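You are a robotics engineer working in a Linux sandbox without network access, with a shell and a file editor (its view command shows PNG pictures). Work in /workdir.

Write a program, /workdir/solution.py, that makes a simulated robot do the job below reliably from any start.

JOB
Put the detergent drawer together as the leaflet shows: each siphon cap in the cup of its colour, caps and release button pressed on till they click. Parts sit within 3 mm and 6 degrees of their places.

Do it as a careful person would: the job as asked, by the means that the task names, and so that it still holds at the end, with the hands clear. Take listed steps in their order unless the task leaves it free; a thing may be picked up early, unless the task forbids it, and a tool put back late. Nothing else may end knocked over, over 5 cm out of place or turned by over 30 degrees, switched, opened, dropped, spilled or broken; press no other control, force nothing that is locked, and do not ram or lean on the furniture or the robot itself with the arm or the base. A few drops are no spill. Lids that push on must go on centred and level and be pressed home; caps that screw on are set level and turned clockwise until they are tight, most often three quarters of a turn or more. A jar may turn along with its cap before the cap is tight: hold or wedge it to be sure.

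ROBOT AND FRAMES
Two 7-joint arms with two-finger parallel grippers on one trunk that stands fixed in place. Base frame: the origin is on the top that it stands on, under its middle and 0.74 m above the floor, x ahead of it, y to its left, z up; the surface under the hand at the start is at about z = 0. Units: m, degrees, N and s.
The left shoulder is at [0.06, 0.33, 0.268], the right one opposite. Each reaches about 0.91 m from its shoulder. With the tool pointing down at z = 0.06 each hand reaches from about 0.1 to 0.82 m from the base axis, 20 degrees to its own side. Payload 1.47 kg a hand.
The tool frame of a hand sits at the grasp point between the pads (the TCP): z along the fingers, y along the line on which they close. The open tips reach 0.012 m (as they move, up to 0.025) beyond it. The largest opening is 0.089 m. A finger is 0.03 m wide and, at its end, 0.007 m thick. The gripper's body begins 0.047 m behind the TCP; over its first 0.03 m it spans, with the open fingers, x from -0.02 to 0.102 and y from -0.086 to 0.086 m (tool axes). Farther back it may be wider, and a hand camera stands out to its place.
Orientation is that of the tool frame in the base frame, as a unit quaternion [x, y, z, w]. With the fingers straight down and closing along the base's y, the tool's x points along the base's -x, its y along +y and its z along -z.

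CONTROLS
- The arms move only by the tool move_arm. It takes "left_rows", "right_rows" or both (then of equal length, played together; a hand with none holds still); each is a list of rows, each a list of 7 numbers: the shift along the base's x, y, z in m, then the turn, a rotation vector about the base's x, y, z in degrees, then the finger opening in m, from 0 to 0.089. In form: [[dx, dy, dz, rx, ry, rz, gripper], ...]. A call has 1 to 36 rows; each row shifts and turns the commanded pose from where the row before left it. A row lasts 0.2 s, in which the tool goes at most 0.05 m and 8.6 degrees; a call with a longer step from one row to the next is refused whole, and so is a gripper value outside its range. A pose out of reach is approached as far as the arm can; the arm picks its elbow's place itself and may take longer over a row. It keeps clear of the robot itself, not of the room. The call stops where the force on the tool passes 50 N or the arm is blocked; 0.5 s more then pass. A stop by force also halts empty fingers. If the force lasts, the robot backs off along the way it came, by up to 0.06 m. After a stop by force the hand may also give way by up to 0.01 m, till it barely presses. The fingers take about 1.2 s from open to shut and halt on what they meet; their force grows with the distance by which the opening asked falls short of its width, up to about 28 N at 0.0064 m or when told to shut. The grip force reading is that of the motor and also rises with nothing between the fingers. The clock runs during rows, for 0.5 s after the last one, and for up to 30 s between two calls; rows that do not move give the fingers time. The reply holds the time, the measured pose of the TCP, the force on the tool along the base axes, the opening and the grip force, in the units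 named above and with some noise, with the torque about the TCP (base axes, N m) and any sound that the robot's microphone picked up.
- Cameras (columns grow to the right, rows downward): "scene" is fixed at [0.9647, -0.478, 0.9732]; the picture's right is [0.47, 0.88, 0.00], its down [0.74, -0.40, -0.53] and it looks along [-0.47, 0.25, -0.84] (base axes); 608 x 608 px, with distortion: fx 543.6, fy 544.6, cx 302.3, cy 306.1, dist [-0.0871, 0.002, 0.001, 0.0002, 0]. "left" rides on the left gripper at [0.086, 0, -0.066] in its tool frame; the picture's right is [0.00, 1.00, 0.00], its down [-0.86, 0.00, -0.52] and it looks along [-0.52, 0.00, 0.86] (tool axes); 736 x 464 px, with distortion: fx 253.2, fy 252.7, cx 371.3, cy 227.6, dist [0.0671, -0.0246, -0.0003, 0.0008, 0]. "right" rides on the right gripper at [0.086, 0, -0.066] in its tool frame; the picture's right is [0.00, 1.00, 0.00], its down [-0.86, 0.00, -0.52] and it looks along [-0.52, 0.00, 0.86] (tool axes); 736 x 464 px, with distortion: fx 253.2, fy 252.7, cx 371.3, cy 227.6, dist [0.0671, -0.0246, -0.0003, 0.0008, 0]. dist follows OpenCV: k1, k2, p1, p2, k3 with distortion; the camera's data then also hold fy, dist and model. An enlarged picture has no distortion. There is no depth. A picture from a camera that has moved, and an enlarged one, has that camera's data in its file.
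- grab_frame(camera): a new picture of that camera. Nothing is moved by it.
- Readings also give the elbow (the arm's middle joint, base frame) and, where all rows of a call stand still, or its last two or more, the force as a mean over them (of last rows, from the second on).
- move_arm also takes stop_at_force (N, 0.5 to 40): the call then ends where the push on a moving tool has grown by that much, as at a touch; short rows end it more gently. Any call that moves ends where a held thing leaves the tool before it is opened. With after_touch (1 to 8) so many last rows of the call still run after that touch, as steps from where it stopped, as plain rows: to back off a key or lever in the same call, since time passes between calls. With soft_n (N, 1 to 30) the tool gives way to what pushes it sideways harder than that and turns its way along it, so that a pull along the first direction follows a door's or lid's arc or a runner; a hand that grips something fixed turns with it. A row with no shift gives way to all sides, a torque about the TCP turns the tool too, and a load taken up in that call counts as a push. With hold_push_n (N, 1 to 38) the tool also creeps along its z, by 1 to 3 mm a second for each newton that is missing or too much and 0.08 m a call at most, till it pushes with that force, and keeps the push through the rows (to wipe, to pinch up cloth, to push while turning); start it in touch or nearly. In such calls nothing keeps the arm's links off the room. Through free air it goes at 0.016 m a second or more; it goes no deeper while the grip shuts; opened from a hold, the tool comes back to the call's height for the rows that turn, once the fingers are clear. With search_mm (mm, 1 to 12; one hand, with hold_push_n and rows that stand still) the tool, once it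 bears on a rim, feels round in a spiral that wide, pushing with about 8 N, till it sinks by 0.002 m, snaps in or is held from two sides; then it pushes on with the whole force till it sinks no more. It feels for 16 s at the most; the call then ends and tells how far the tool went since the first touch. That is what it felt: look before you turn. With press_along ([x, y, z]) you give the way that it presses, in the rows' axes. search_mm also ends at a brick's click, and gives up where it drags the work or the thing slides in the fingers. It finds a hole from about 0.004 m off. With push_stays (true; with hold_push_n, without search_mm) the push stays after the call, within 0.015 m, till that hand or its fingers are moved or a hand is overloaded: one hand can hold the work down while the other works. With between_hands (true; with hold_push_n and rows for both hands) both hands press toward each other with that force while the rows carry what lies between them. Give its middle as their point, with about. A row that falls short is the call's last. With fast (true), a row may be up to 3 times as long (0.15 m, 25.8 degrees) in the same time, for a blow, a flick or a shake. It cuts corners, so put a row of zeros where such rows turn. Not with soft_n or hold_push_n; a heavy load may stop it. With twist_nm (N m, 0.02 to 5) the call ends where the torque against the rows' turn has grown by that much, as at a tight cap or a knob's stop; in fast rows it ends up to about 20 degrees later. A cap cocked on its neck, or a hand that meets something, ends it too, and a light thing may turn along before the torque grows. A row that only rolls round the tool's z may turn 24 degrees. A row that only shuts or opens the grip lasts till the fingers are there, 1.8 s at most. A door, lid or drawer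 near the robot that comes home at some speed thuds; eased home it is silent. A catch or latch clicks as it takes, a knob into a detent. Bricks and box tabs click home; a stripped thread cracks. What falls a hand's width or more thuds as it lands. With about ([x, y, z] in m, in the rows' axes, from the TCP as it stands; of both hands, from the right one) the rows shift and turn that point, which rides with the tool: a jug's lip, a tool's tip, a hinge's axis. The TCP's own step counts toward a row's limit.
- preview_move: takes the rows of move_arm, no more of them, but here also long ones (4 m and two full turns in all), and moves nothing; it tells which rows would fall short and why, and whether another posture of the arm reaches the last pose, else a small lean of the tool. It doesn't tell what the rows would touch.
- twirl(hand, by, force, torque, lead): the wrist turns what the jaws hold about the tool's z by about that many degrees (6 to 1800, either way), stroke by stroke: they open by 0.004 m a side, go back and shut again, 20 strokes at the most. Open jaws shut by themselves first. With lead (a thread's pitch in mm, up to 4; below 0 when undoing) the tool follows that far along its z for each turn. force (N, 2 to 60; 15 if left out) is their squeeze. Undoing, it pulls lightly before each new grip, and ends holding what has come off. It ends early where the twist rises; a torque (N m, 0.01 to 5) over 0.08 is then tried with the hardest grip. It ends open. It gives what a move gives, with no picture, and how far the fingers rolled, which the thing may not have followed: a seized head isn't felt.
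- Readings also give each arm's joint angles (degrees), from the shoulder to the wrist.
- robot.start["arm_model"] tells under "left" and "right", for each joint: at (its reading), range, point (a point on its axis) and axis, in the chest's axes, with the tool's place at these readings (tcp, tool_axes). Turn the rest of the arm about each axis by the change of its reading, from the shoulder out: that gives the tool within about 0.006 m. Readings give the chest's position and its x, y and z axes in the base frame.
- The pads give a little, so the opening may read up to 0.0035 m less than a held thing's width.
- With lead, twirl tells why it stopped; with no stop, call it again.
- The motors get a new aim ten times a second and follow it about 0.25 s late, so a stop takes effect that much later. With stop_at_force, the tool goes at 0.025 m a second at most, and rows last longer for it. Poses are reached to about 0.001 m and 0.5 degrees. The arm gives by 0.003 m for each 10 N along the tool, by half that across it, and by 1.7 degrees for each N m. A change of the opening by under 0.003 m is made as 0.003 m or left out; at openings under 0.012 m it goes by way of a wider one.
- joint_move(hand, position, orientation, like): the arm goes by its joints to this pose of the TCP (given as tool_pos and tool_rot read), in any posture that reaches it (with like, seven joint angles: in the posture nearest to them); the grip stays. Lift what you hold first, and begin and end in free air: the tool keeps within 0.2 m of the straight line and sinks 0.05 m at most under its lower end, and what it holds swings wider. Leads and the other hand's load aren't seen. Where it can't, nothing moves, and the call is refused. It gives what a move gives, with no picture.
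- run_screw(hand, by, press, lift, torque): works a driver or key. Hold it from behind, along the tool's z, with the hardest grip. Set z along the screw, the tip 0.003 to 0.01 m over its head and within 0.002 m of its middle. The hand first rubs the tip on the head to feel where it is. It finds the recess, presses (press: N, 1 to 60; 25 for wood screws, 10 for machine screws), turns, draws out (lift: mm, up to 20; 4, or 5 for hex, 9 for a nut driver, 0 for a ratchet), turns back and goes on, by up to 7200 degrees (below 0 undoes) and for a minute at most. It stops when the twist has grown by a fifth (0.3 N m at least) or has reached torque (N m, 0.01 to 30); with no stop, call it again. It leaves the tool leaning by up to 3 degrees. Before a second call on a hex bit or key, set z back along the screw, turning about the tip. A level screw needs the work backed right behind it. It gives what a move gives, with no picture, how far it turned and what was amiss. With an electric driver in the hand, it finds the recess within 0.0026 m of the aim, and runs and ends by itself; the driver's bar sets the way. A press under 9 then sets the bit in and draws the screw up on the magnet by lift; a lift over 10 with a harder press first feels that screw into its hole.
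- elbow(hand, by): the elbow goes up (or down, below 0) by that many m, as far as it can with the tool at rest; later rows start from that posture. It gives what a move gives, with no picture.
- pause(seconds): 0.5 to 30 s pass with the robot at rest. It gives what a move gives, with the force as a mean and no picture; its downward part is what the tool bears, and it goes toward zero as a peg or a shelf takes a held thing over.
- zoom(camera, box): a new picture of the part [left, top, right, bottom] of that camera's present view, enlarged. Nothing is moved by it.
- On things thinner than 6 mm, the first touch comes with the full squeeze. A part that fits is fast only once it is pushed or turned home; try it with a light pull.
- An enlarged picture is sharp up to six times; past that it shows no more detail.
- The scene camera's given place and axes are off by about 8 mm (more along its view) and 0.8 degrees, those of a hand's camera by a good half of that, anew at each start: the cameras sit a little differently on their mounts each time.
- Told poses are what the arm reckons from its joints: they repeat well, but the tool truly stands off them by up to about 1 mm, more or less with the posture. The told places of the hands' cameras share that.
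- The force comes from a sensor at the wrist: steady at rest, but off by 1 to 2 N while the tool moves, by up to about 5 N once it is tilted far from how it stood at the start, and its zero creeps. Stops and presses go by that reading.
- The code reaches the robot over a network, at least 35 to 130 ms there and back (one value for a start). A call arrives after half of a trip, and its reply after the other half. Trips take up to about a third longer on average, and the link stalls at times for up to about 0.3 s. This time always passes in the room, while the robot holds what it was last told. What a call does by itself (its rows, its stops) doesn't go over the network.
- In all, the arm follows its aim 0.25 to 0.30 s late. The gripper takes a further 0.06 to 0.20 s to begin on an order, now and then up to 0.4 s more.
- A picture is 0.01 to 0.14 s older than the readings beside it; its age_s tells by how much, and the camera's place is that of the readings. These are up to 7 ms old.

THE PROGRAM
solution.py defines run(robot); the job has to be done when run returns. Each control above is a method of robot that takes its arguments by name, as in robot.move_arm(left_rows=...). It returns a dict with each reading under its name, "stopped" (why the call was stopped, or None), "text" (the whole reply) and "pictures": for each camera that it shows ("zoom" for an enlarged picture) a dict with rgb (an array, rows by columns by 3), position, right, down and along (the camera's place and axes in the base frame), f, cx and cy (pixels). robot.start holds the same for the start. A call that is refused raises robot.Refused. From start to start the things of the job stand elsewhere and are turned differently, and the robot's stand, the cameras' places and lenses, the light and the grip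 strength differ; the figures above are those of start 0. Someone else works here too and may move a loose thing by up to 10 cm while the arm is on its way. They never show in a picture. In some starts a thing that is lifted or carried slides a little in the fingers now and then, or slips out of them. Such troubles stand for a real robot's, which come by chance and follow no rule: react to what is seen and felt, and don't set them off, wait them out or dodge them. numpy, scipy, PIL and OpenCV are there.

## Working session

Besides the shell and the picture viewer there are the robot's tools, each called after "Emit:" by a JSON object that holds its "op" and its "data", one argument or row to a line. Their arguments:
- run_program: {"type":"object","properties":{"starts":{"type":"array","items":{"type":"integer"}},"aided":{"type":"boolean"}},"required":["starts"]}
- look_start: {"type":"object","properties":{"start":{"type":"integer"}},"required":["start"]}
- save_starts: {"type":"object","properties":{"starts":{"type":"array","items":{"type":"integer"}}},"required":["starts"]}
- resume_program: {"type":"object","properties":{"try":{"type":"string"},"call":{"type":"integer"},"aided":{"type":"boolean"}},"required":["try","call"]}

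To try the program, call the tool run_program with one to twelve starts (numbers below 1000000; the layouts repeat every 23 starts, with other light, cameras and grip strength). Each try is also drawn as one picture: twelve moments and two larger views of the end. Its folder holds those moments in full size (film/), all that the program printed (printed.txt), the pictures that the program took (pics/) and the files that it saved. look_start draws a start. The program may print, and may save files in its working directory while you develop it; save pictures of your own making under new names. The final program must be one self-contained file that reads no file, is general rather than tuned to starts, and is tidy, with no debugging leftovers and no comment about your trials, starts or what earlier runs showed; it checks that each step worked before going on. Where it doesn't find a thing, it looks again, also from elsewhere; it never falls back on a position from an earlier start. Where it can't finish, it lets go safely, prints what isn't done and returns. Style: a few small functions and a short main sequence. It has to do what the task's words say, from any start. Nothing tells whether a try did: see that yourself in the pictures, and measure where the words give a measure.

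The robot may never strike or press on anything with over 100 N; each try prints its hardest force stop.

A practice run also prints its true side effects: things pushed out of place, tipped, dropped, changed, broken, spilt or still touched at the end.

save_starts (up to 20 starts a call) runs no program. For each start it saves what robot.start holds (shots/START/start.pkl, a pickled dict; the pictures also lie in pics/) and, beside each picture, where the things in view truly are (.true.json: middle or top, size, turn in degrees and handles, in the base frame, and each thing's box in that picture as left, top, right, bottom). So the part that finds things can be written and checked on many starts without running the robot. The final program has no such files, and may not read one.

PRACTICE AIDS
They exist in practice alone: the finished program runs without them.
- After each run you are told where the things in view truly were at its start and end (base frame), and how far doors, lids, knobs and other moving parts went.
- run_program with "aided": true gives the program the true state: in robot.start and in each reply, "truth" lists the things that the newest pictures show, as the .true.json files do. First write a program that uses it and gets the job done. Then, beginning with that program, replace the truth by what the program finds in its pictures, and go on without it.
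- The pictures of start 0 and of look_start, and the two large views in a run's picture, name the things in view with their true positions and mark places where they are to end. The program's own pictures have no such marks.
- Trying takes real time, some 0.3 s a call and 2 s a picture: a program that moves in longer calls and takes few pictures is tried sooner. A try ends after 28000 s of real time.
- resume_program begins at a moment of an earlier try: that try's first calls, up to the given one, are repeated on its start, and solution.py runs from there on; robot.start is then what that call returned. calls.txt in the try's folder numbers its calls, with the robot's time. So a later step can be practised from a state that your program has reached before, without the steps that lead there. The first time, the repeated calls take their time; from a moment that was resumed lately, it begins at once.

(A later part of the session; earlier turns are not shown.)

```bash
cd /workdir && cat src/b_robot.py
```

```text
# ---------------------------------------------------------------- the robot's shape

JOINT_OFFSETS = np.array([[0, 0, 0], [0, 0, 0], [0, 0, 293], [52.5, 0, 0], [-77.5, 0, 342.5], [0, 0, 0], [-76, 0, 97]])
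JOINT_LOW = np.array([-172, -113, -172, 0, -172, -92, -172])
JOINT_HIGH = np.array([172, 115, 172, 180, 172, 175, 172])
SEEDS = [[swing, -10, -swing, 60, 0, 70, 0] for swing in (0, -35, 35, -70, 70)] + \
        [[s * swing, -30, -s * swing, 140, s * (190 - swing), -65, 0] for swing in (45, 75) for s in (-1, 1)]
FLANGE = pose(150 * Z, 180 * Z)
CAMERA = pose([86.3, 0, -65.9], -31.13 * Y) @ pose(turn=90 * Z)
DOWN = pose(turn=180 * Y)
HEADROOM = 90
# The right arm stretched upward, from its shoulder: link, radius and the points along the link's middle.
LINKS = [(0, 63, [(0, 0, -300)]), (0, 47, [(0, 0, -268), (0, 0, -120)]), (1, 47, [(0, 0, -100), (0, -15, 0)]),
         (2, 45, [(0, 20, 0), (0, 70, 0), (0, 70, 105), (0, 0, 110), (0, 0, 190)]), (3, 45, [(0, 0, 190), (52, 15, 293)]),
         (4, 43, [(52, 0, 293), (52, -60, 293), (-15, -45, 370), (-25, 0, 390), (-25, 0, 480)]),
         (5, 38, [(-25, 0, 480), (-25, -65, 570), (-25, -65, 635)]),
         (6, 40, [(-25, -40, 635), (-25, 0, 635), (-101, 0, 635), (-101, 0, 720)]), (6, 38, [(-55, 0, 660)])]
MAST = [(50, [(0, 0, 0), (0, 0, 40)]), (30, [(-85, 0, 80), (60, 0, 85)]), (26, [(0, 0, 90), (-230, 0, 900)])]
HAND = as_boxes([(-20, 30, -52, 52, -155, -47), (-38, 38, -38, 38, -190, -135), (-57, -20, -20, 20, -120, -82),
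                 (30, 92, -15, 15, -112, -66), (92, 109, -15, 15, -100, -82)])


def beads(radius, path):
    """Balls along a path, as rows of (x, y, z, radius)."""
    path = np.array(path, float)
    points = [np.linspace(a, b, int(norm(b - a) // 45) + 1, endpoint=False) for a, b in zip(path, path[1:])]
    return [[*point, radius] for point in np.vstack([*points, path[-1]])]


MAST_BALLS = np.array([ball for radius, path in MAST for ball in beads(radius, path)])


def fingertip(opening):
    """How far the fingers reach beyond the tool's point."""
    return np.sqrt(55 ** 2 - (opening / 2 - 8.5) ** 2) - 29.7


def hand_boxes(least, most):
    """The room that the hand takes up, in the tool's frame, while it opens from least to most."""
    near, far = least / 2, most / 2
    tip = fingertip(np.clip(17, least, most))
    finger = [(16, near + .6, far + 7, tip - 42, tip), (8, near + 1, far + 14, tip - 42, tip - 8),
              (13, near + 1, far + 24, tip - 60, tip - 34), (13, near + 10, far + 38, tip - 75, tip - 48),
              (13, near + 20, far + 50, tip - 85, tip - 58)]
    return np.vstack([as_boxes([(-x, x, s * a, s * b, low, high) for x, a, b, low, high in finger for s in (-1, 1)]), HAND])


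class Skeleton:
    """The kinematics of one arm; all methods take many postures at once."""

    def __init__(self, side):
        mirror = -1 if side == 'left' else 1
        self.base = np.array([60, -330 * mirror, 0])
        self.signs = np.array([mirror, 1, mirror, 1, mirror, 1, mirror])
        rows = np.array([[link, *ball] for link, radius, path in LINKS for ball in beads(radius, path)])
        self.link, self.radii = rows[:, 0].astype(int), rows[:, 4]
        self.middles = (rows[:, 1:4] - np.cumsum([0 * Z, *JOINT_OFFSETS], 0)[self.link]) * [1, mirror, 1]

    def frames(self, q):
        """The frames of the shoulder, the seven links and the tool."""
        q = np.radians(np.atleast_2d(q)) * self.signs
        cos, sin = np.cos(q)[..., None], np.sin(q)[..., None]
        F = np.empty((len(q), 9, 4, 4))
        F[:, 0] = np.eye(4)
        F[:, 0, :3, 3] = self.base + 268 * Z
        for k in range(7):
            A, B = F[:, k], F[:, k + 1]
            i, j = (2, 0) if k % 2 else (0, 1)
            B[:] = A
            B[:, :3, 3] += A[:, :3, :3] @ JOINT_OFFSETS[k]
            B[..., i], B[..., j] = A[..., i] * cos[:, k] + A[..., j] * sin[:, k], A[..., j] * cos[:, k] - A[..., i] * sin[:, k]
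        F[:, 8] = F[:, 7] @ FLANGE
        return F

    def balls(self, F):
        return carry(F[:, self.link], self.middles[:, None])[:, :, 0]

    def solve(self, T, q, rounds):
        """Postures near q for the tool poses T, and whether they get there within the joints' ranges."""
        for _ in range(rounds):
            F = self.frames(q)
            axes = np.stack([F[:, k + 1, :3, 2 - k % 2] for k in range(7)], 1) * self.signs[:, None]
            J = np.concatenate([np.cross(axes, F[:, 8:, :3, 3] - F[:, 1:8, :3, 3]), 300 * axes], 2)
            shift, turn = difference(F[:, 8], T)
            error = np.c_[shift, 300 * np.radians(turn)]
            step = np.degrees(J @ np.linalg.solve(J.swapaxes(1, 2) @ J + 100 * np.eye(6), error[..., None]))[..., 0]
            q = q + step / np.maximum(1, abs(step).max(1, keepdims=True) / 30)
            q[:, :6] = np.clip(q[:, :6], JOINT_LOW[:6], JOINT_HIGH[:6])
        return q, norm(error) < 3

    def postures(self, T, now):
        """Several postures, with the elbow swung and the wrist turned over, for each tool pose."""
        out = T[:, :3, 3] - self.base
        bearing = np.degrees(np.arctan2(out[:, 1], out[:, 0])) * self.signs[0]
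        q = np.array([now, *SEEDS]) + np.zeros((len(T), 1, 1))
        q[:, 1:, 0] += bearing[:, None]
        q, T = q.reshape(-1, 7), np.repeat(T, q.shape[1], 0)
        R = self.frames(q)[:, 8, :3, :3].swapaxes(1, 2) @ T[:, :3, :3]
        q[:, 6] += np.degrees(np.arctan2(R[:, 1, 0] - R[:, 0, 1], R[:, 0, 0] + R[:, 1, 1])) * self.signs[6]
        q, reached = self.solve(T, q, 14)
        q[:, 6] = (q[:, 6] + 180) % 360 - 180
        return q, reached


class Arm(Skeleton):
    """One arm of the robot. T is its tool's pose; load is the part in its fingers, and grip that part's pose there."""

    def __init__(self, robot, side):
        super().__init__(side)
        self.robot, self.side = robot, side
        self.bias, self.mount, self.cast = np.zeros(3), np.eye(4), np.zeros(2)
        self.opening, self.load, self.grip = 89, None, None
        self.other, self.room = None, []
        lens = robot.start['pictures'][side]
        self.lens = lens['f'], np.array([lens['cx'], lens['cy']]), np.array(lens['rgb'].shape[1::-1])
        self.read(robot.start)

    def read(self, reply):
        self.told = 1000 * np.array(reply[f'{self.side}_tool_pos'])
        self.T = pose(self.told + self.bias, np.degrees(Rotation.from_quat(reply[f'{self.side}_tool_rot']).as_rotvec()))
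        self.q = np.array(reply[f'{self.side}_joint angles'])
        self.width = 1000 * reply[f'{self.side}_gripper_width']
        self.stopped, self.text = reply.get('stopped'), reply.get('text', '')
        if self.load:
            self.load.T = self.T @ self.grip

    def rows(self, shift, turn, count):
        return {f'{self.side}_rows': [[*map(float, shift / count / 1000), *map(float, turn / count), float(self.opening) / 1000]] * count}

    def move(self, target, speed=150, **options):
        """Moves the tool straight to a pose, at a speed in mm a second. Tells whether it went without a stop."""
        shift, turn = difference(self.T, target)
        count = int(max(norm(shift) / speed * 5, norm(turn) / 7)) + 1
        calls = (count + 35) // 36
        for _ in range(calls):
            self.read(self.robot.move_arm(**self.rows(shift / calls, turn / calls, -(-count // calls)), **options))
            if self.stopped:
                break
        return not self.stopped

    def wiggle(self, size, push):
        """Bears down lightly while the tool circles sideways and rocks about the vertical."""
        phase = np.arange(13) * np.pi / 3
        swell = size * np.minimum(1, 3 * np.sin(phase / 4))
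        path = swell[:, None] * np.c_[np.cos(phase), np.sin(phase), np.zeros((13, 3)), .5 * np.sin(1.5 * phase)]
        rows = [[*step[:3] / 1000, *step[3:], self.opening / 1000] for step in np.diff(path, axis=0)]
        self.read(self.robot.move_arm(**{f'{self.side}_rows': np.array(rows).tolist()}, hold_push_n=push, press_along=[0, 0, -1]))

    def open_to(self, opening):
        self.opening = min(89, opening)
        self.move(self.T)

    def boxes(self):
        """The room that the hand and its load take up."""
        hand = hand_boxes(self.width, self.width)
        return np.vstack([hand, bounds(carry(self.grip, corners(self.load.outer)))]) if self.load else hand

    def solids(self, margin):
        """The arm as convex solids, to be left out of pictures."""
        ball = 1.2 * unit(np.vstack([CORNERS, np.eye(3), -np.eye(3)]))
        hand = hand_boxes(self.width, self.width) + [0 * Z, [margin] * 3]
        return [middle + (radius + 6) * ball for *middle, radius in [*self.own_balls(), *MAST_BALLS]] + \
               [carry(self.T, corners(box[None])) for box in hand]

    def own_balls(self):
        return np.c_[self.balls(self.frames(self.q))[0], self.radii]

    def fixed_balls(self):
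        """The mast and the other arm."""
        hand = np.c_[carry(self.other.T, np.array([[0, 0, -30], [40, 0, -100]])), [95, 80]]
        return np.vstack([MAST_BALLS, self.other.own_balls(), hand])

    def clearance(self, q, boxes):
        """By how much the arm and the hand's boxes keep more than their safe distance from all but the loose things."""
        F, fixed = self.frames(q), self.fixed_balls()
        tool, balls, radii, link = F[:, 8], self.balls(F), self.radii, self.link
        moving = balls[:, link > 1], radii[link > 1]

        def between(these, their_radii, those, those_radii):
            squares = (these ** 2).sum(-1)[..., None] + (those ** 2).sum(-1)[..., None, :] - 2 * these @ those.swapaxes(-1, -2)
            return (np.sqrt(abs(squares)) - their_radii[:, None] - those_radii).min((1, 2))

        near_hand = np.concatenate([balls[:, link < 4], np.broadcast_to(fixed[:, :3], (len(F), len(fixed), 3))], 1)
        gaps = [between(*moving, fixed[:, :3], fixed[:, 3]) - 15,
                between(balls[:, link > 4], radii[link > 4], balls[:, link < 3], radii[link < 3]) - 8,
                ball_gap(carry(inv(tool), near_hand), np.r_[radii[link < 4], fixed[:, 3]], boxes) - 5,
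                (moving[0][..., 2] - moving[1]).min(1) - 70]
        for T, solid in self.room:
            gaps += [ball_gap(carry(inv(T), moving[0]), moving[1], solid) - 20, box_gap(boxes, inv(T) @ tool, solid) - 6]
        self.gaps = np.array(gaps)  # DEV
        return np.min(gaps, 0)

    def reach(self, T, boxes, rise=0):
        """For each tool pose the best posture, rise above it, from which the tool can come straight down; and its cost."""
        rise = rise + np.zeros(len(T))
        tops, reached = self.postures(raised(T, rise), self.q)
        each = len(tops) // len(T)
        cost = np.where(reached, abs(tops - self.q).max(1) / 250 + (tops[:, 2] / 120) ** 2 + 2 * (tops[:, 5] < 0), np.inf)
        q = tops.copy()
        for share in (1, .66, .33, 0) if rise.any() else (1,):
            live = np.flatnonzero(np.isfinite(cost))
            if len(live):
                q[live], reached = self.solve(raised(T, rise * share)[live // each], q[live], 1 if share == 1 else 3)
                slack = np.minimum(q[live] - JOINT_LOW, JOINT_HIGH - q[live]).min(1)
                slack = np.minimum(slack, abs(q[live, 5]) - 10)
                gap = self.clearance(q[live], boxes)
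                strain = .4 * np.exp(-abs(slack) / 6) + .4 * np.exp(-abs(gap) / 8) + (abs(q - tops)[live].max(1) / 70) ** 2
                cost[live] += np.where(reached & (slack > 2) & (gap > 0), strain, np.inf)
        best = cost.reshape(-1, each).argmin(1) + each * np.arange(len(T))
        return tops[best], cost[best]

    def passable(self, starts, ends, steps):
        """Which straight ways through the joints keep clear of everything."""
        boxes = self.boxes()
        shares = np.linspace(0, 1, steps + 2)[1:-1, None, None]
        q = (starts + shares * (ends - starts)).reshape(-1, 7)
        lowest = carry(self.frames(q)[:, 8], corners(boxes))[..., 2].min(1)
        least = min(0, self.clearance(self.q, boxes)[0]) - 3
        return ((self.clearance(q, boxes) > least) & (lowest > HEADROOM - 12)).reshape(steps, -1).all(0)

    def route(self, goal):
        """Postures that lead to the goal round all obstacles."""
        if self.passable(self.q, goal[None], 40)[0]:
            return [goal]
        for spread in (12, 20, 30, 30, 45, 45, 60, 60):
            ways = np.repeat([[self.q, goal]], 60, 0) + chance.normal(size=(60, 1, 7)) * spread
            ways[:30] = ways[:30].mean(1, keepdims=True)
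            ways = np.clip(ways, JOINT_LOW + 5, JOINT_HIGH - 5)
            ways = np.concatenate([np.tile(self.q, (60, 1, 1)), ways, np.tile(goal, (60, 1, 1))], 1)
            for steps, leg in itertools.product((3, 25), range(3)):
                ways = ways[self.passable(ways[:, leg], ways[:, leg + 1], steps)] if len(ways) else ways
            if len(ways):
                return list(ways[abs(np.diff(ways, axis=1)).max(2).sum(1).argmin(), 1:])
        raise Setback('no way there')

    def stride(self, goal):
        """Goes straight through the joints toward a posture, as far as the robot will in one call. Tells whether all the way."""
        for share in (1, .5, .25, .12):
            way = np.linspace(self.q, self.q + share * (goal - self.q), 9)
            tools = self.frames(way)[:, 8]
            places = tools[:, :3, 3]
            if norm(places - np.linspace(places[0], places[-1], 9)).max() < 130 and places[:, 2].min() > places[[0, -1], 2].min() - 30:
                with contextlib.suppress(self.robot.Refused):
                    self.read(self.robot.joint_move(hand=self.side, position=((places[-1] - self.bias) / 1000).tolist(), like=way[-1].tolist(),
                                                    orientation=Rotation.from_matrix(tools[-1, :3, :3]).as_quat().tolist()))
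                    break
        else:
            self.move(tools[-1])
        if self.stopped:
            raise Setback(self.stopped)
        return share == 1

    def rise(self):
        """Lifts the hand and its load straight up over all loose things."""
        lowest = carry(self.T, corners(self.boxes()))[:, 2].min()
        if lowest < HEADROOM - 4 and not self.move(raised(self.T, HEADROOM - lowest), 70):
            raise Setback(self.stopped)

    def travel(self, goal):
        """Goes to a posture."""
        self.rise()
        way = self.route(goal)
        for _ in range(25):
            if abs(way[0] - self.q).max() < 1.5 or self.stride(way[0]):
                way.pop(0)
            if not way:
                return time.sleep(.3)
            if not self.passable(self.q, way[0][None], 20)[0]:
                way = self.route(goal)
        raise Setback('no way there')
```

```bash
cd /workdir && cat src/c_vision.py
```

```text
# ---------------------------------------------------------------- seeing

# Colours are the logarithms of red and blue over green. HUES gives each strong colour's hue and least saturation.
TABLE_TINT, BROWN, ASIDE = np.array([[.19, -.22], [2.25, -2.6], [.76, .65]])
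HUES = {'blue': (137, .3), 'green': (-142, .35), 'red': (-2, .6), 'orange': (-63, .75)}
ON_TABLE = np.array([5, 5, .5, .3, .3, 6])
LEAFLET_LEAN = pose(turn=-30 * X)
LEAFLET = as_boxes([(-210, 210, 0, 150, 0, 305)])
Fit = namedtuple('Fit', 'T quality evidence')


class View:
    """An undistorted picture with its camera's pose. Its colours are taken relative to the table's."""

    def __init__(self, picture, mount, cast):
        self.told = pose(1000 * np.asarray(picture['position']))
        self.told[:3, :3] = np.transpose([picture['right'], picture['down'], picture['along']])
        self.T = self.told @ mount
        self.focal, self.middle = picture['f'], np.array([picture['cx'], picture['cy']])
        self.rgb = cv2.GaussianBlur(picture['rgb'].astype('f4'), (0, 0), .8)
        self.size = np.array(self.rgb.shape[1::-1])
        self.chroma = np.log((self.rgb[..., ::2] + 4) / (self.rgb[..., 1:2] + 4))
        self.cast, self.colours = cast, {}
        self.clear = np.ones(self.size[::-1], bool)

    def leave_out(self, solids):
        self.clear &= ~self.outline(solids)

    def project(self, points):
        local = carry(inv(self.T), points)
        return self.focal * local[..., :2] / np.maximum(local[..., 2:], 5) + self.middle

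    def on_level(self, pixel, height):
        """Where the pixel's ray comes down to that height."""
        ray = self.T[:3, :3] @ [*(pixel - self.middle) / self.focal, 1]
        return self.T[:3, 3] + ray * (height - self.T[2, 3]) / min(ray[2], -1e-3)

    def scale(self, point):
        return self.focal / max(5, carry(inv(self.T), point)[0, 2])

    def sample(self, image, pixels):
        """The image's values at the pixels; 0 beyond its border."""
        x, y = np.moveaxis(np.clip(np.rint(pixels), 0, self.size - 1).astype(int), -1, 0)
        return image[y, x] * (abs(pixels - self.size / 2) < self.size / 2 - 2).all(-1)

    def outline(self, solids):
        """The pixels that convex solids cover."""
        mask = np.zeros(self.size[::-1], 'u1')
        for points in solids:
            if carry(inv(self.T), points)[:, 2].max() > 20:
                cv2.fillConvexPoly(mask, cv2.convexHull(self.project(points).astype('i4')), 1)
        return mask > 0

    def shows(self, colour):
        """How far each pixel has a colour, from 0 to 1."""
        if colour not in self.colours:
            chroma, lit = np.float32(self.chroma - self.cast), self.rgb.max(2)
            if colour == 'table':
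                share = (lit > 30) & (abs(chroma @ BROWN - 1.2) < .55) & (abs(chroma @ ASIDE) < .065)
            elif colour == 'white':
                share = np.clip(1.25 - chroma @ BROWN / .7, 0, 1) * ((lit > 50) & (chroma @ BROWN > -.9) & (abs(chroma @ ASIDE) < .12))
            else:
                hue, least = HUES[colour]
                along = chroma @ pose(turn=hue * Z)[:2, 0]
                share = (lit > 25) & (along > least) & (along > .88 * norm(chroma))
            self.colours[colour] = np.float32(share)
        return self.colours[colour]

    def spots(self, colour):
        """The places of the patches of a colour, each with a vote that grows with the bare table round it."""
        _, labels, stats, middles = cv2.connectedComponentsWithStats(np.uint8((self.shows(colour) > .5) & self.clear))
        for label in np.flatnonzero(stats[1:, 4] > 12) + 1:
            place = self.on_level(middles[label], 18)
            if (700 if colour == 'white' else 80) < stats[label, 4] / self.scale(place) ** 2 < 40000 and norm(place[:2]) < 1150:
                near, far = (cv2.dilate(np.uint8(labels == label), np.ones((k, k))) for k in (7, 13))
                border = (far > near) & self.clear
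                yield [*place, .1 + self.shows('table')[border].sum() / (border.sum() + 20)]


def colour_cast(views):
    """A camera's colour cast, from the table's brown in its views."""
    chroma = np.vstack([view.chroma[view.clear & (view.rgb[..., 1] > 40)][::11] for view in views])
    chroma = chroma[(abs(chroma @ ASIDE) < .12) & (abs(chroma @ BROWN - 1.2) < 1)]
    brown = chroma[np.argsort(chroma @ BROWN)][int(.7 * len(chroma)):int(.95 * len(chroma))].mean(0)
    for _ in range(3):
        brown = np.average(chroma, 0, np.exp(-(norm(chroma - brown) / .05) ** 2) + 1e-12)
    return brown - TABLE_TINT


def likely_spots(views, colour):
    """The places where the views show patches of a colour, with their votes, the likeliest first."""
    spots = np.array([spot for view in views for spot in view.spots(colour)]).reshape(-1, 4)
    while len(spots):
        near = norm(spots[:, None, :2] - spots[:, :2]) < 40
        group = near[(near @ spots[:, 3]).argmax()]
        yield np.average(spots[group, :3], 0, spots[group, 3]), spots[group, 3].sum()
        spots = spots[~group]


def anneal(score, first, scatters, count=500):
    """Looks for the best-scoring row: keeps the best few and scatters new ones round them, ever more narrowly."""
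    rows = first
    for stage, scatter in enumerate(scatters):
        best = rows[np.argsort(-score(rows, stage))[:25]]
        rows = np.vstack([best, best[chance.integers(len(best), size=count)] + chance.normal(size=(count, len(scatter))) @ scatter])
    return rows[score(rows, len(scatters)).argmax()]


def find_leaflet(views):
    """The pose of the leaflet's foot: where a leaning white board with bare table round it fits all views."""
    along, up = np.linspace(-190, 190, 7), np.array([20, 70, 130])
    face = [(x, 0, z) for x in along for z in (6, 18, 110, 200, 280)] + [(s * x, 0, z) for s in (-1, 1) for x in (206, 196) for z in up]
    beside = [(s * x, 0, z) for s in (-1, 1) for x in (215, 228) for z in up]
    before = [(x, y, 0) for x in along for y in (-5, -16)]
    points = np.vstack([carry(LEAFLET_LEAN, np.array(face + beside)), before])
    weights = np.r_[np.ones(len(face)), np.full(len(beside), -2), np.full(len(before), -1.5)]
    signs = [(view.shows('white') - view.shows('table')) * view.clear for view in views]

    def score(rows, stage):
        placed = carry(pose(rows * [1, 1, 0], rows * Z), points)
        return sum(view.sample(sign, view.project(placed)) for view, sign in zip(views, signs)) @ weights

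    first = chance.uniform([0, -900, 0], [1000, 900, 360], (20000, 3))
    best = anneal(score, first, [np.diag([k, k, k / 3]) for k in (30, 20, 12, 8, 4, 2)], 1200)
    return pose(best * [1, 1, 0], best * Z)


def find_table(views, leaflet):
    """The table's frame, turned about as the leaflet is, and the box of its top in that frame."""
    signs = [(2 * view.shows('table') - 1) * view.clear for view in views]
    along, beside = np.linspace(-1, 1, 31)[:, None, None] * X, np.array([-45, -25, -10, 10, 25, 45])

    def border(frame, side, span, nearest):
        """How clearly the table ends on one side, and how far off."""
        distances = nearest + np.arange(0, 640, 8)
        points = carry(frame @ pose(turn=side * Z), span * along + (distances[:, None, None] + beside)[..., None] * Y)
        seen = sum(view.sample(sign, view.project(points)) for view, sign in zip(views, signs))
        scores = np.clip(seen, -2, 2).sum(1) @ -np.sign(beside)
        return scores.max(), distances[scores.argmax()]

    frames = leaflet @ pose(turn=np.arange(-30, 31, 1.5)[:, None] * Z)
    frame = max(frames, key=lambda T: border(T, 0, 650, 150)[0] + border(T, 180, 650, 250)[0])
    left, right, front, back = (border(frame, *side)[1] for side in ((90, 250, 400), (-90, 250, 400), (180, 650, 250), (0, 650, 150)))
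    return frame, as_boxes([(-left, right, -front, back, 0, 0)])


def guesses(view, thing, spot, others):
    """The resting poses near a spot whose silhouettes best match the patch of the thing's colour."""
    shrink = min(1, np.clip(thing.radius, 20, 45) / thing.radius / view.scale(spot))
    known = view.outline([carry(other.T, solid) for other in others for solid in other.solids
                          if other.colour == thing.colour and other not in thing.riders])
    share = view.shows(thing.colour)
    contrast = np.tanh(8 * (share - cv2.blur(share, (int(5 / shrink) * 2 + 1,) * 2)))
    signs = (share - .5 + contrast / 2) * (view.clear & ~known)
    half = int(1.5 * thing.radius * view.scale(spot) * shrink) + 6
    span = half + int((thing.radius / 2 + 45) * view.scale(spot) * shrink)
    pixel = view.project(spot)[0]
    signs = cv2.resize(signs, None, fx=shrink, fy=shrink, interpolation=cv2.INTER_AREA)
    signs = cv2.warpAffine(signs, np.c_[np.eye(2), span - ((pixel + .5) * shrink - .5)], (2 * span + 1,) * 2)
    found = []
    for rest, spin in itertools.product(thing.rests, spins(6 if thing.radius > 60 else 12)):
        centre = thing.centre(spin @ rest)
        T = pose(view.on_level(pixel, centre[2]) - centre) @ spin @ rest
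        shape = np.zeros((2 * half + 1,) * 2, 'u1')
        for solid in thing.solids:
            hull = cv2.convexHull(np.int32(((view.project(carry(T, solid)) - pixel) * shrink + half) * 8))
            cv2.fillConvexPoly(shape, hull, 1, shift=3)
        outer, inner = cv2.dilate(shape, np.ones((7, 7))) - shape, shape - cv2.erode(shape, np.ones((7, 7)))
        match = cv2.matchTemplate(signs, np.float32(shape / shape.sum() + inner / inner.sum() - 2 * outer / outer.sum()) / 4, cv2.TM_CCORR)
        _, score, _, at = cv2.minMaxLoc(match)
        found.append((score, pose(view.on_level(pixel + (np.array(at) + half - span) / shrink, centre[2]) - centre) @ spin @ rest))
    found.sort(key=lambda entry: -entry[0])
    chosen = []
    for score, T in found:
        if score > max(.2, found[0][0] - .15) and len(chosen) < 12 and all(thing.apart(T, old) > .45 * thing.radius for old in chosen):
            chosen.append(T)
    return chosen


class Edges:
    """A thing's edges as they should show in a view, and the picture's own edges across them."""

    def __init__(self, view, thing, T, others):
        self.view, self.thing, self.others = view, thing, others
        self.place(T)

    def place(self, T):
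        view = self.view
        eye = view.T[:3, 3]
        points, tangents, normals, outline = self.thing.edges_seen(carry(inv(T), eye)[0])
        points = carry(T, points)
        shown = view.sample(view.clear, view.project(points))
        for other in self.others:
            back = inv(T @ inv(self.thing.T) @ other.T if other in self.thing.riders else other.T)
            shown &= ~hidden(carry(back, points), carry(back, eye)[0], other.cores).any(1)
        self.share = shown.mean()
        self.points = points[shown]
        self.pixels = view.project(self.points)
        stretch = view.project(self.points + tangents[shown] @ T[:3, :3].T) - self.pixels
        self.along, self.weights = unit(stretch), norm(stretch) * np.where(outline[shown], 1, .5)
        self.across = self.along[:, ::-1] * [1, -1]
        outward = view.project(self.points + normals[shown] @ T[:3, :3].T) - self.pixels
        self.across *= np.where((outward * self.across).sum(1) < 0, -1, 1)[:, None]

    def slopes(self, about):
        """How far each point moves across its edge, in pixels, for a shift and a turn of the thing."""
        view = self.view
        depth = carry(inv(view.T), self.points)[:, 2:]
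        slope = np.c_[view.focal * self.across, -((self.pixels - view.middle) * self.across).sum(1)] / depth @ view.T[:3, :3].T
        return np.c_[slope, np.radians(np.cross(self.points - about, slope))]

    def peaks(self, reach):
        """The strength and the exact offset of the picture's edges within reach pixels of each point."""
        offsets = np.arange(-reach - 4, reach + 5)
        line = self.pixels[:, None] + self.across[:, None] * offsets[:, None]

        def read(image, aside):
            return cv2.remap(image, np.float32(line + aside * self.along[:, None]), None, cv2.INTER_LINEAR, borderMode=cv2.BORDER_REPLICATE)

        colour = sum(read(self.view.rgb, aside) for aside in (-2, 0, 2)) / 3
        rise = norm(colour[:, 4:-2] - colour[:, 2:-4]) * 90 / (colour[:, 3:-3].max(2) + 40)
        before, here, after = rise[:, :-2], rise[:, 1:-1], rise[:, 2:]
        strength = np.clip((here - 1.5) / (here + 2), 0, 1) * (here >= before) * (here > after)
        exact = offsets[4:-4] + np.clip((before - after) / np.minimum(2 * (before + after - 2 * here), -1e-6), -.5, .5)
        coloured = np.minimum(1, 2 * read(self.view.shows(self.thing.colour), 0))
        return strength * (.4 + .6 * np.maximum(coloured[:, 1:-7], coloured[:, 3:-5])), exact


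def fit(view, thing, T, spread, others=(), axes=np.eye(3)):
    """Moves the thing's model from pose T onto the picture's edges.

    spread tells how far T may be off in shift and turn along the axes. The answer holds the pose, the share of the
    model's edges that was found, and the evidence: the length found, less the length missed.
    """
    start, about, state = T, thing.centre(T), np.zeros(6)
    basis = np.kron(np.eye(2), axes) * spread
    close = max(1.2, .3 * view.scale(about))
    edges = Edges(view, thing, T, others)
    for search in (1, .3, 0, 0, 0):
        if len(edges.points) < 15:
            return Fit(start, 0, -np.inf)
        J, weights = edges.slopes(thing.centre(T)) @ basis, edges.weights / edges.weights.sum()
        reach = int(np.clip(2.5 * search * norm(J).max(), 3 * close, 110))
        strength, offsets = edges.peaks(reach)
        rows = np.arange(len(J))
        if search:
            widths = np.geomspace(max(close, reach / 9), close, 5)
            blurred = [np.minimum(1, 2.5 * w * cv2.GaussianBlur(np.float32(strength), (6 * int(w) + 3, 1), w)) for w in widths]
            scatters = [np.linalg.cholesky(inv(np.eye(6) * 4 + J.T * weights @ J / w ** 2)).T for w in widths[:-1]]

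            def score(steps, stage):
                found = blurred[stage][rows, np.clip(np.rint(steps @ J.T) + reach, 0, 2 * reach).astype(int)]
                return found @ weights - .004 * ((state + steps) ** 2).sum(1)

            step = anneal(score, search * chance.normal(size=(1200, 6)) * chance.random((1200, 1)) ** .3, scatters, 300)
        else:
            nearest = (strength * np.exp(-(offsets / (2 * close)) ** 2)).argmax(1)
            strength, offsets, step = strength[rows, nearest], offsets[rows, nearest], np.zeros(6)
            for _ in range(4):
                trust = 200 / close ** 2 * weights * strength / (1 + (1.5 * (offsets - J @ step) / close) ** 2)
                step = np.linalg.solve(J.T * trust @ J + np.eye(6), J.T * trust @ offsets - state)
            quality = weights @ (np.minimum(1, 2 * strength) * (abs(offsets - J @ step) < close))
        state += step
        T = moved(start, *(basis @ state).reshape(2, 3), about)
        edges.place(T)
    return Fit(T, quality * min(1, edges.share / .2), (2 * quality - 1) * edges.weights.sum() / view.scale(about))


def recognise(view, thing, spot, spread, others):
    """The fitted poses of the thing near a spot with their qualities, best first."""
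    fits = [fit(view, thing, T, spread, others) for T in guesses(view, thing, spot, others)]
    return sorted(fits, key=lambda found: -found.evidence)
```

```bash
cd /workdir && cat src/d_scene.py
```

```text
# ---------------------------------------------------------------- knowing where things are

class Bench:
    """The table with its things, the arm that works there, and the ways of looking at them."""

    def __init__(self, robot):
        self.robot = robot
        self.arm, self.idle = Arm(robot, 'left'), Arm(robot, 'right')
        self.arm.other, self.idle.other = self.idle, self.arm
        self.drawer, self.block = make_drawer(), make_block()
        self.parts = make_parts(self.drawer)
        self.things = [self.drawer, self.block, *self.parts]
        self.leaflet, self.table, self.overview = None, None, []
        self.scene_box = [0, 0, *robot.start['pictures']['scene']['rgb'].shape[1::-1]]
        self.spread = np.array([8, 8, 5, 1, 1, 6])

    def others(self, thing):
        return [other for other in self.things if other.known and other is not thing]

    def leaflet_solids(self):
        if self.leaflet is None:
            return []
        return [carry(self.leaflet, np.array([(x, y, z) for x in (-218, 218) for y, z in ((-6, 0), (150, 275), (215, 0))]))]

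    def view(self, points=None, arm=None, with_leaflet=False):
        """A hand camera's picture, enlarged to just hold the points."""
        arm = arm or self.arm
        focal, centre, size = arm.lens
        middle, half = size / 2, size / 2
        if points is not None:
            local = carry(inv(arm.T @ CAMERA @ arm.mount), points)
            pixels = np.clip(1.02 * focal * local[:, :2] / np.maximum(local[:, 2:], 5) + centre, 0, size)
            half = size / 2 * np.clip(((np.ptp(pixels, axis=0) + 12) / size).max(), 1 / 6, 1)
            middle = np.clip((pixels.min(0) + pixels.max(0)) / 2, half, size - half)
        box = np.clip([middle - half, middle + half], 0, size).ravel().tolist()
        view = View(self.robot.zoom(camera=arm.side, box=box)['pictures']['zoom'], arm.mount, arm.cast)
        arm.T = view.told @ inv(CAMERA)
        arm.bias = arm.T[:3, 3] - arm.told
        if arm.load:
            arm.load.T = arm.T @ arm.grip
        view.leave_out(arm.solids(.7)[:-3] + arm.other.solids(6) + ([] if with_leaflet else self.leaflet_solids()))
        return view

    def view_of(self, *things, margin=6):
        return self.view(np.vstack([carry(thing.T, corners(thing.outer + [0 * Z, [margin] * 3])) for thing in things]))

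    def scene_view(self):
        view = View(self.robot.zoom(camera='scene', box=self.scene_box)['pictures']['zoom'], np.eye(4), 0)
        view.leave_out(self.arm.solids(12) + self.idle.solids(12) + self.leaflet_solids())
        view.cast = colour_cast([view])
        return view

    def in_sight(self, tools, postures, spot):
        """Whether the camera, at each tool pose, has a free line to the spot."""
        arm, eyes = self.arm, (tools @ CAMERA)[:, :3, 3]
        line = spot + np.linspace(.1, .8, 8)[:, None] * (eyes - spot)[:, None]
        fixed, own = arm.fixed_balls(), arm.balls(arm.frames(postures))[:, arm.link < 4]
        gaps = [(norm(line[:, :, None] - fixed[:, :3]) - fixed[:, 3]).min((1, 2)),
                (norm(line[:, :, None] - own[:, None]) - arm.radii[arm.link < 4]).min((1, 2)),
                *[ball_gap(carry(inv(T), line), 0, solid) for T, solid in arm.room]]
        return np.min(gaps, 0) > 20

    def has_view(self, spot):
        arm = self.arm
        x, y, depth = carry(inv(arm.T @ CAMERA), spot)[0]
        ray = (arm.T @ CAMERA)[:3, 3] - spot
        return (abs(x) < .9 * depth and -.65 * depth < y < .1 * depth and norm(ray) < 520 and ray[2] > .7 * norm(ray)
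                and self.in_sight(arm.T[None], arm.q, spot)[0])

    def face(self, spot, distance, heading=None):
        """Points the hand at a spot from above; with a heading, so that the camera stands about on that side."""
        leans = np.vstack([pose()[None], *[spins(60) @ pose(turn=lean * X) @ inv(spins(60)) for lean in (20, 40)]])
        tools = (pose(spot) @ leans[:, None] @ spins(45) @ DOWN @ pose(-distance * Z)).reshape(-1, 4, 4)
        postures, cost = self.arm.reach(tools, self.arm.boxes())
        cost += 4 * (1 + tools[:, 2, 2]) + np.where(self.in_sight(tools, postures, spot), 0, 5)
        if heading is not None:
            cost -= 3 * tools[:, :3, 0] @ pose(turn=heading * Z)[:3, 0]
        cost[carry(tools, corners(self.arm.boxes()))[..., 2].min(1) < HEADROOM] = np.inf
        if np.isinf(cost.min()):
            raise Setback('no view of that place')
        self.arm.travel(postures[cost.argmin()])

    def heading(self):
        return np.degrees(np.arctan2(self.arm.T[1, 0], self.arm.T[0, 0]))

    def survey(self):
        """Looks all round with both hands raised, and finds the leaflet and the side on which the work lies."""
        arms = self.arm, self.idle
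        turns = [115 * np.sign(arm.q[6]) * arm.signs[6] * Z for arm in arms]
        views = {arm: [] for arm in arms}
        for step in range(3):
            rows = {}
            for arm, turn in zip(arms, turns):
                rows.update(arm.rows(0 * Z, turn, 5) if step else arm.rows((450 - arm.T[2, 3]) * Z, 0 * Z, 5))
            reply = self.robot.move_arm(**rows)
            for arm in arms:
                arm.read(reply)
            for arm in arms:
                views[arm].append(self.view(arm=arm))
        for arm in arms:
            arm.cast = colour_cast(views[arm])
            for view in views[arm]:
                view.cast = arm.cast
        self.overview = [self.scene_view(), *views[self.arm], *views[self.idle]]
        self.leaflet = find_leaflet(self.overview)
        for view in self.overview:
            view.leave_out(self.leaflet_solids())
        self.table = find_table(self.overview, self.leaflet)
        self.fence()
        spots = [(*spot, vote) for colour in HUES for spot, vote in likely_spots(self.overview, colour) if self.inside(spot) > 0]
        if sum(y * vote for _, y, _, vote in spots) < 0:
            self.arm, self.idle = self.idle, self.arm
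        self.park(np.array(spots))
        return views[self.arm]

    def inside(self, spots):
        """How far the spots lie within the table's edges."""
        frame, ((middle, half),) = self.table
        return (half - abs(carry(inv(frame), spots) - middle))[:, :2].min(1)

    def fence(self):
        """Tells the arms where the leaflet, the wall behind the table and the neighbouring benches are."""
        frame, top = self.table
        (left, *_), (right, back, _) = corners(top)[[0, -1]]
        walls = as_boxes([(-3000, 3000, back - 30, 3000, 0, 3000), (-3000, left - 250, -3000, 3000, 0, 3000),
                          (right + 250, 3000, -3000, 3000, 0, 3000)])
        self.arm.room = self.idle.room = [(self.leaflet @ LEAFLET_LEAN, LEAFLET), (frame, walls)]

    def measure_leaflet(self):
        """Corrects the leaflet's place from close by."""
        board = Thing('leaflet', 'white', [(-210, 210, 0, 2, 0, 305, 0)])
        self.face(carry(self.leaflet, -40 * Y)[0], 300)
        found = fit(self.view(with_leaflet=True), board, self.leaflet @ LEAFLET_LEAN, ON_TABLE * [2, 2, 1, 1, 1, .5], self.others(None))
        if found.quality > .6:
            self.leaflet = found.T @ inv(LEAFLET_LEAN)
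            self.fence()

    def park(self, spots):
        """Draws the idle arm in over its own foot, turned away from the work."""
        idle = self.idle
        tools = (pose(idle.base) @ spins(20)[:, None] @ pose([200, 0, 380]) @ spins(90) @ DOWN).reshape(-1, 4, 4)
        postures, cost = idle.reach(tools, idle.boxes())
        cost += 2 * np.exp(-abs(idle.clearance(postures, idle.boxes())) / 40) + 2 * (postures[:, 5] < 0)
        cost += np.exp((400 - norm(tools[:, None, :2, 3] - spots[:, :2])) / 100) @ spots[:, 3] / spots[:, 3].mean()
        idle.travel(postures[cost.argmin()])

    def calibrate(self):
        """Finds how the camera truly sits on the hand, from the drawer as it shows from four sides."""
        drawer, arm, start = self.drawer, self.arm, self.heading()
        marks, sightings = corners(drawer.outer), []
        for heading in start + np.arange(1, 5) * 90:
            self.face(drawer.centre(), 170, heading)
            view = self.view_of(drawer, margin=18)
            found = fit(view, drawer, drawer.T, np.array([8, 8, 6, 2, 2, 3]))
            if found.quality < .7:
                drawer.known = False
                raise Setback('the drawer is not where it was')
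            sightings.append((view.told, carry(inv(view.T) @ found.T, marks)))

        def errors(x):
            placed = carry(pose(x[6:9], x[9] * Z), marks)
            return np.concatenate([*[(carry(told @ pose(x[:3], x[3:6]), seen) - placed).ravel() for told, seen in sightings],
                                   x[:3] / 10, x[3:6], x[8:9] * 3])

        x = least_squares(errors, [0] * 6 + [*drawer.T[:2, 3], 0, np.degrees(np.arctan2(drawer.T[1, 0], drawer.T[0, 0]))]).x
        drawer.known = abs(errors(x)[:-7]).max() < 3
        if not drawer.known:
            raise Setback('the views of the drawer disagree')
        arm.mount, self.spread = pose(x[:3], x[3:6]), ON_TABLE
        drawer.seen_at(pose(x[6:9], x[9] * Z))

    def identify(self, things, spot):
        """Tries which of the things lies at a spot, and how. Returns that thing, if any, and whether its pose is beyond doubt."""
        reach = max(thing.radius for thing in things) + 15
        view = self.view(spot + CORNERS * [reach, reach, 15] * .8)
        fits = [(found, thing) for thing in things for found in recognise(view, thing, spot, self.spread, self.others(thing))]
        best, thing = max(fits, key=lambda entry: entry[0].evidence, default=(None, None))
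        if best is None or best.quality < .62:
            return None, False
        thing.seen_at(best.T)
        rivals = [found.evidence for found, other in fits if other is not thing or thing.apart(found.T, best.T) > thing.radius / 3]
        return thing, best.evidence > max(rivals, default=0) + 10

    def explained(self, spot, colour):
        """Whether a patch of colour belongs to a known thing or lies off the table."""
        return self.inside(spot)[0] < 20 or spot[0] < -120 or any(
            ball_gap(carry(inv(thing.T), spot), 0, thing.outer) < 20 for thing in self.others(None) if thing.colour == colour)

    def find(self, things):
        """Finds those of the things that are not known: at their last places, by the overview, then by looking round."""
        for lap in range(3):
            for colour in dict.fromkeys(thing.colour for thing in things):
                last = [thing.centre() * [1, 1, 0] + 18 * Z for thing in things if thing.colour == colour and thing.T is not None and not lap]
                spots = [spot for spot, _ in likely_spots(self.overview, colour) if not self.explained(spot, colour)]
                for spot in (last + spots)[:5 + 2 * lap]:
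                    missing = [thing for thing in things if thing.colour == colour and not thing.known]
                    if missing and not self.explained(spot, colour):
                        try:
                            if lap > 1 or not self.has_view(spot):
                                self.face(spot, 260, self.heading() + 90 if lap > 1 else None)
                            self.identify(missing, spot)
                        except Setback:
                            continue
            if all(thing.known for thing in things):
                return
            self.look_round(next(thing for thing in things if not thing.known), lap)
        raise Setback('not found: ' + ', '.join(thing.name for thing in things if not thing.known))

    def look_round(self, thing, lap):
        """Takes a new overview, from over the thing's last place at first, and from farther off in later laps."""
        middle = np.append(self.arm.base[:2] / 2 + [280, 0], 0) if thing.T is None else thing.centre() * [1, 1, 0]
        self.overview = []
        for turn in (0, 180):
            heading = self.heading() + turn + 60 * lap
            self.face(middle + (lap > 1) * 150 * pose(turn=heading * Z)[:3, 0], 330, heading)
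            self.overview.append(self.view())
        self.overview.append(self.scene_view())

    def look(self, thing):
        """Makes sure of a thing's pose from close by, from other sides too while it is in doubt."""
        for turn in (0, 90, 90):
            if turn:
                self.face(thing.centre(), 110, self.heading() + turn)
            seen, sure = self.identify([thing], thing.centre())
            if not seen:
                thing.known = False
                raise Setback(f'the {thing.name} is not where it was')
            if sure:
                return

    def track(self, thing, view=None, spread=None):
        """Corrects a known thing's pose by a picture. Tells whether it was seen there."""
        found = fit(view or self.view_of(thing), thing, thing.T, self.spread * .6 if spread is None else spread, self.others(thing))
        if found.quality > .62:
            thing.seen_at(found.T)
        return found.quality > .62

    def track_load(self, view):
        """Measures how the part sits in the fingers."""
        arm, part = self.arm, self.arm.load
        for spread in ([1, .7, 2, 1, 2, 1], [5, 1.5, 6, 3, 10, 3], [10, 2, 10, 4, 25, 4]):
            found = fit(view, part, part.T, np.array(spread), self.others(part), arm.T[:3, :3])
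            if found.quality > .7:
                part.T, arm.grip = found.T, inv(arm.T) @ found.T
                return
        raise Setback(f'the {part.name} is not seen in the fingers')

    def take_stock(self):
        """Gets to know the leaflet, the camera and the places of all things."""
        views = self.survey()
        for _ in range(4):
            self.find([self.drawer])
            try:
                self.calibrate()
                break
            except Setback as setback:
                print(setback)
        for view in views:
            view.T = view.told @ self.arm.mount
        self.measure_leaflet()
        self.find(self.parts)
        divider, flap = self.parts[:2]
        self.block.seen_at(flap.T @ pose([0, 22 * np.sign(carry(inv(flap.T), divider.centre())[0, 1]), -8]))
        flap.riders, self.overview = [self.block], []
```

```bash
cd /workdir && cat src/e_plan.py
```

```text
# ---------------------------------------------------------------- planning

PLAY = 8
REGRASP = 2
Grasp = namedtuple('Grasp', 'tool width cost')


def grasps_of(part):
    """The ways to hold a part: the tool's poses in the part's frame, the widths, and costs for a poor hold."""
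    found = []
    for axis, box in part.handles:
        middle, half = as_boxes([box])[0]
        width, face = 2 * half[axis], np.where(np.arange(3) == axis, 0, half)
        patch = np.unique(np.array(list(itertools.product(np.linspace(-.93, .93, 14), repeat=3))) * face, axis=0)
        upright = pose(turn=[-90 * Z, 0 * Z, 90 * X][axis]) @ spins(180)[:, None] @ spins(15, Y)
        turns, depth, aside = (np.array(column) for column in zip(*itertools.product(
            upright.reshape(-1, 4, 4), range(3, 19, 2), range(-12, 13, 6))))
        tip = fingertip(width)
        tools = turns @ pose(np.c_[aside, 0 * depth, depth - tip - abs(turns[:, :3, 2]) @ face])
        local = carry(inv(tools), patch)
        area = ((abs(local[..., 0]) < 15.5) & (abs(local[..., 2] - tip + 19) < 18.5)).mean(1) * 4 * face[face > 0].prod()
        tools = pose(middle) @ tools
        free = box_gap(hand_boxes(width, min(89, width + PLAY)), tools, part.boxes) > .25
        cost = 12 / np.sqrt(area + .1) + 90 / depth ** 2 + abs(aside) / 40
        found += [Grasp(tools[k], width, cost[k]) for k in np.flatnonzero(free & (area > 9))]
    return Grasp(*map(np.array, zip(*found)))


class Planner:
    """Weighs the ways to bring one part to its seat. All costs are infinite for what cannot be done."""

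    def __init__(self, bench, part):
        self.bench, self.part, self.grasps = bench, part, grasps_of(part)
        self.twins = part.twins[::15] if len(part.twins) > 2 else part.twins
        self.onward = self.direct = self.stand_cost = None

    def lean_cost(self, tools, boxes):
        """The cost of the tool's lean, on a bare table."""
        lean = np.degrees(np.arccos(np.clip(-tools[:, 2, 2], -1, 1)))
        lowest = (tools[:, None, 2, :3] * boxes[:, 0] - abs(tools[:, None, 2, :3]) * boxes[:, 1]).sum(2).min(1) + tools[:, 2, 3]
        return np.where((lean < 52) & (lowest > .6), (lean / 45) ** 2 + lean / 60 + (90 * tools[:, 2, 1]) ** 2 / 100, np.inf)

    def crowd_cost(self, tools, boxes):
        """The cost of coming near the other things."""
        gap = np.full(len(tools), 50.)
        for other in self.bench.others(self.part):
            local = inv(other.T) @ tools
            near = np.flatnonzero(box_gap(boxes, local, other.outer) < 12) if norm(local[:, :3, 3]).min() < 350 else []
            if len(near):
                gap[near] = np.minimum(gap[near], box_gap(boxes, local[near], other.boxes))
        return np.where(gap > .8, 1 / np.maximum(gap, .8), np.inf)

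    def place_cost(self, tools, boxes):
        cost = self.lean_cost(tools, boxes)
        live = np.isfinite(cost)
        if live.any():
            cost[live] += self.crowd_cost(tools[live], boxes)
        return cost

    def by_width(self, cost_of, tools, which):
        """A cost for the tool poses of the grasps numbered in which, each with the hand opened for that grasp."""
        cost, widths = np.empty(len(tools)), self.grasps.width[which]
        for width in np.unique(widths):
            cost[widths == width] = cost_of(tools[widths == width], hand_boxes(width, min(89, width + PLAY)))
        return cost

    def reach(self, tools, boxes, under=45):
        return self.bench.arm.reach(tools, boxes, HEADROOM + under - tools[:, 2, 3].clip(max=HEADROOM + under - 1))

    def reach_cost(self, tools, boxes):
        """The cost of the arm's posture; nearly equal poses are worked out only once."""
        keys = np.round(tools[:, :3].reshape(len(tools), -1) / ([.1, .1, .1, 25] * 3))
        _, first, back = np.unique(keys, axis=0, return_index=True, return_inverse=True)
        return self.reach(tools[first], boxes)[1][back.ravel()]

    def release_heights(self, tools, boxes):
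        """For tool poses that seat the part: how high over them the fingers have room to let go, and the cost."""
        heights = np.arange(0, self.part.drop + 1, 3)
        cost = np.array([self.place_cost(raised(tools, height), boxes) + height / 8 for height in heights])
        return heights[cost.argmin(0)], cost.min(0) + 2 * self.lean_cost(raised(tools, 50), boxes)

    def pairs(self, T, cost):
        """The tool poses of the grasps with a finite cost, for all twins of the part's pose T; and the grasps' numbers."""
        which = np.flatnonzero(np.isfinite(cost))
        return (T @ self.twins[:, None] @ self.grasps.tool[which]).reshape(-1, 4, 4), np.tile(which, len(self.twins))

    def look_ahead(self):
        """Works out what it costs to seat the part from each grasp on, directly or by way of set-downs."""
        grasps, part, every = self.grasps, self.part, np.arange(len(self.grasps.cost))
        steep = -grasps.tool[:, 2, 2] > (.99 if part.stands[0][2, 2] > .99 else .7)
        tools, which = self.pairs(part.home(), np.where(steep, 0, np.inf))
        cost = self.by_width(lambda *args: self.release_heights(*args)[1], tools, which)
        live = np.isfinite(cost)
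        if live.any():
            cost[live] += self.by_width(self.reach_cost, raised(tools[live], -3), which[live])
        self.direct = np.full(len(every), np.inf)
        np.minimum.at(self.direct, which, cost)
        ease = np.array([self.by_width(self.lean_cost, stand @ grasps.tool, every) for stand in part.stands])
        self.onward = self.direct
        for _ in range(4):
            self.stand_cost = (ease + grasps.cost + self.onward).min(1)
            self.onward = np.minimum(self.direct, (ease + self.stand_cost[:, None]).min(0) + REGRASP)
        self.next_stand = (ease + self.stand_cost[:, None]).argmin(0)

    def best_pick(self, T):
        """The best grasp on the part at pose T: its cost to the end, its number and the tool's pose."""
        tools, which = self.pairs(T, self.onward)
        cost = self.by_width(self.lean_cost, tools, which) + (self.grasps.cost + self.onward)[which]
        best = np.inf, None, None
        order = np.argsort(cost)[:np.isfinite(cost).sum()]
        for chunk in (order[k:k + 150] for k in range(0, len(order), 150)):
            if cost[chunk[0]] + 1 > best[0]:
                break
            total = cost[chunk] + self.by_width(self.crowd_cost, tools[chunk], which[chunk])
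            chunk, total = chunk[np.isfinite(total)], total[np.isfinite(total)]
            if len(chunk):
                total += self.by_width(self.reach_cost, tools[chunk], which[chunk])
                if total.min() < best[0]:
                    best = total.min(), which[chunk[total.argmin()]], tools[chunk[total.argmin()]]
        return best

    def shun(self, number, cost):
        """Makes a grasp that has failed, and those turned like it, dearer."""
        turns = self.grasps.tool[:, :3, :3]
        self.grasps.cost[(turns * turns[number]).sum((1, 2)) > 2.99] += cost

    def best_seating(self):
        """For the part as it is held: the posture over the seat and the height at which to let go, or None."""
        arm, part = self.bench.arm, self.part
        tools = part.home() @ self.twins @ inv(arm.grip)
        boxes = hand_boxes(arm.width, arm.width + PLAY)
        heights, cost = self.release_heights(tools, boxes)
        postures, reach_cost = arm.reach(raised(tools, heights), arm.boxes(), HEADROOM - part.home()[2, 3] - heights)
        best = (cost + reach_cost).argmin()
        return (postures[best], heights[best]) if np.isfinite(cost + reach_cost)[best] else None

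    def free_spots(self):
        """A few roomy places on the table that lie well within the arm's reach."""
        bench = self.bench
        spots = np.array(list(itertools.product(range(0, 800, 25), range(-800, 800, 25), [0])), float)
        spots = spots[bench.inside(spots) > self.part.radius + 100]
        solids = [(other.T, other.outer) for other in bench.others(self.part)] + bench.arm.room
        room = np.min([ball_gap(carry(inv(T), spots[:, None] + 15 * Z), 0, boxes) for T, boxes in solids], 0)
        room = np.minimum(room, norm(spots) - 100)
        score = np.minimum(room, self.part.radius + 80) - np.maximum(0, abs(norm(spots - bench.arm.base) - 400) - 80) / 2
        score -= norm(spots - self.part.centre()) / 25
        for _ in range(8):
            best = score.argmax()
            yield spots[best]
            score[norm(spots - spots[best]) < 60] = -np.inf

    def best_set_down(self, number):
        """For the part as it is held: the posture over a place from which it can be taken well, and its pose there."""
        arm, part, index = self.bench.arm, self.part, self.next_stand[number]
        stand = part.stands[index]
        stand = pose(-part.centre(stand) * [1, 1, 0]) @ stand
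        best = np.inf, None, None
        for rank, spot in enumerate(self.free_spots()):
            poses = pose(spot) @ spins(30) @ stand
            tools = poses @ inv(arm.grip)
            boxes = np.vstack([hand_boxes(arm.width, min(89, arm.width + PLAY)), arm.boxes()[-1:]])
            postures, cost = arm.reach(tools, boxes, HEADROOM)
            cost += 5 * self.crowd_cost(tools, boxes + [0 * Z, [4, 4, 0]]) + rank / 5
            for k in np.argsort(cost)[:np.isfinite(cost).sum()]:
                total = cost[k] + min(self.best_pick(poses[k])[0], 99)
                if total < best[0]:
                    best = total, postures[k], poses[k]
                if best[0] < self.stand_cost[index] + 3.5:
                    return best[1:]
        if best[1] is None:
            raise Setback(f'no place to put the {part.name} down')
        return best[1:]
```

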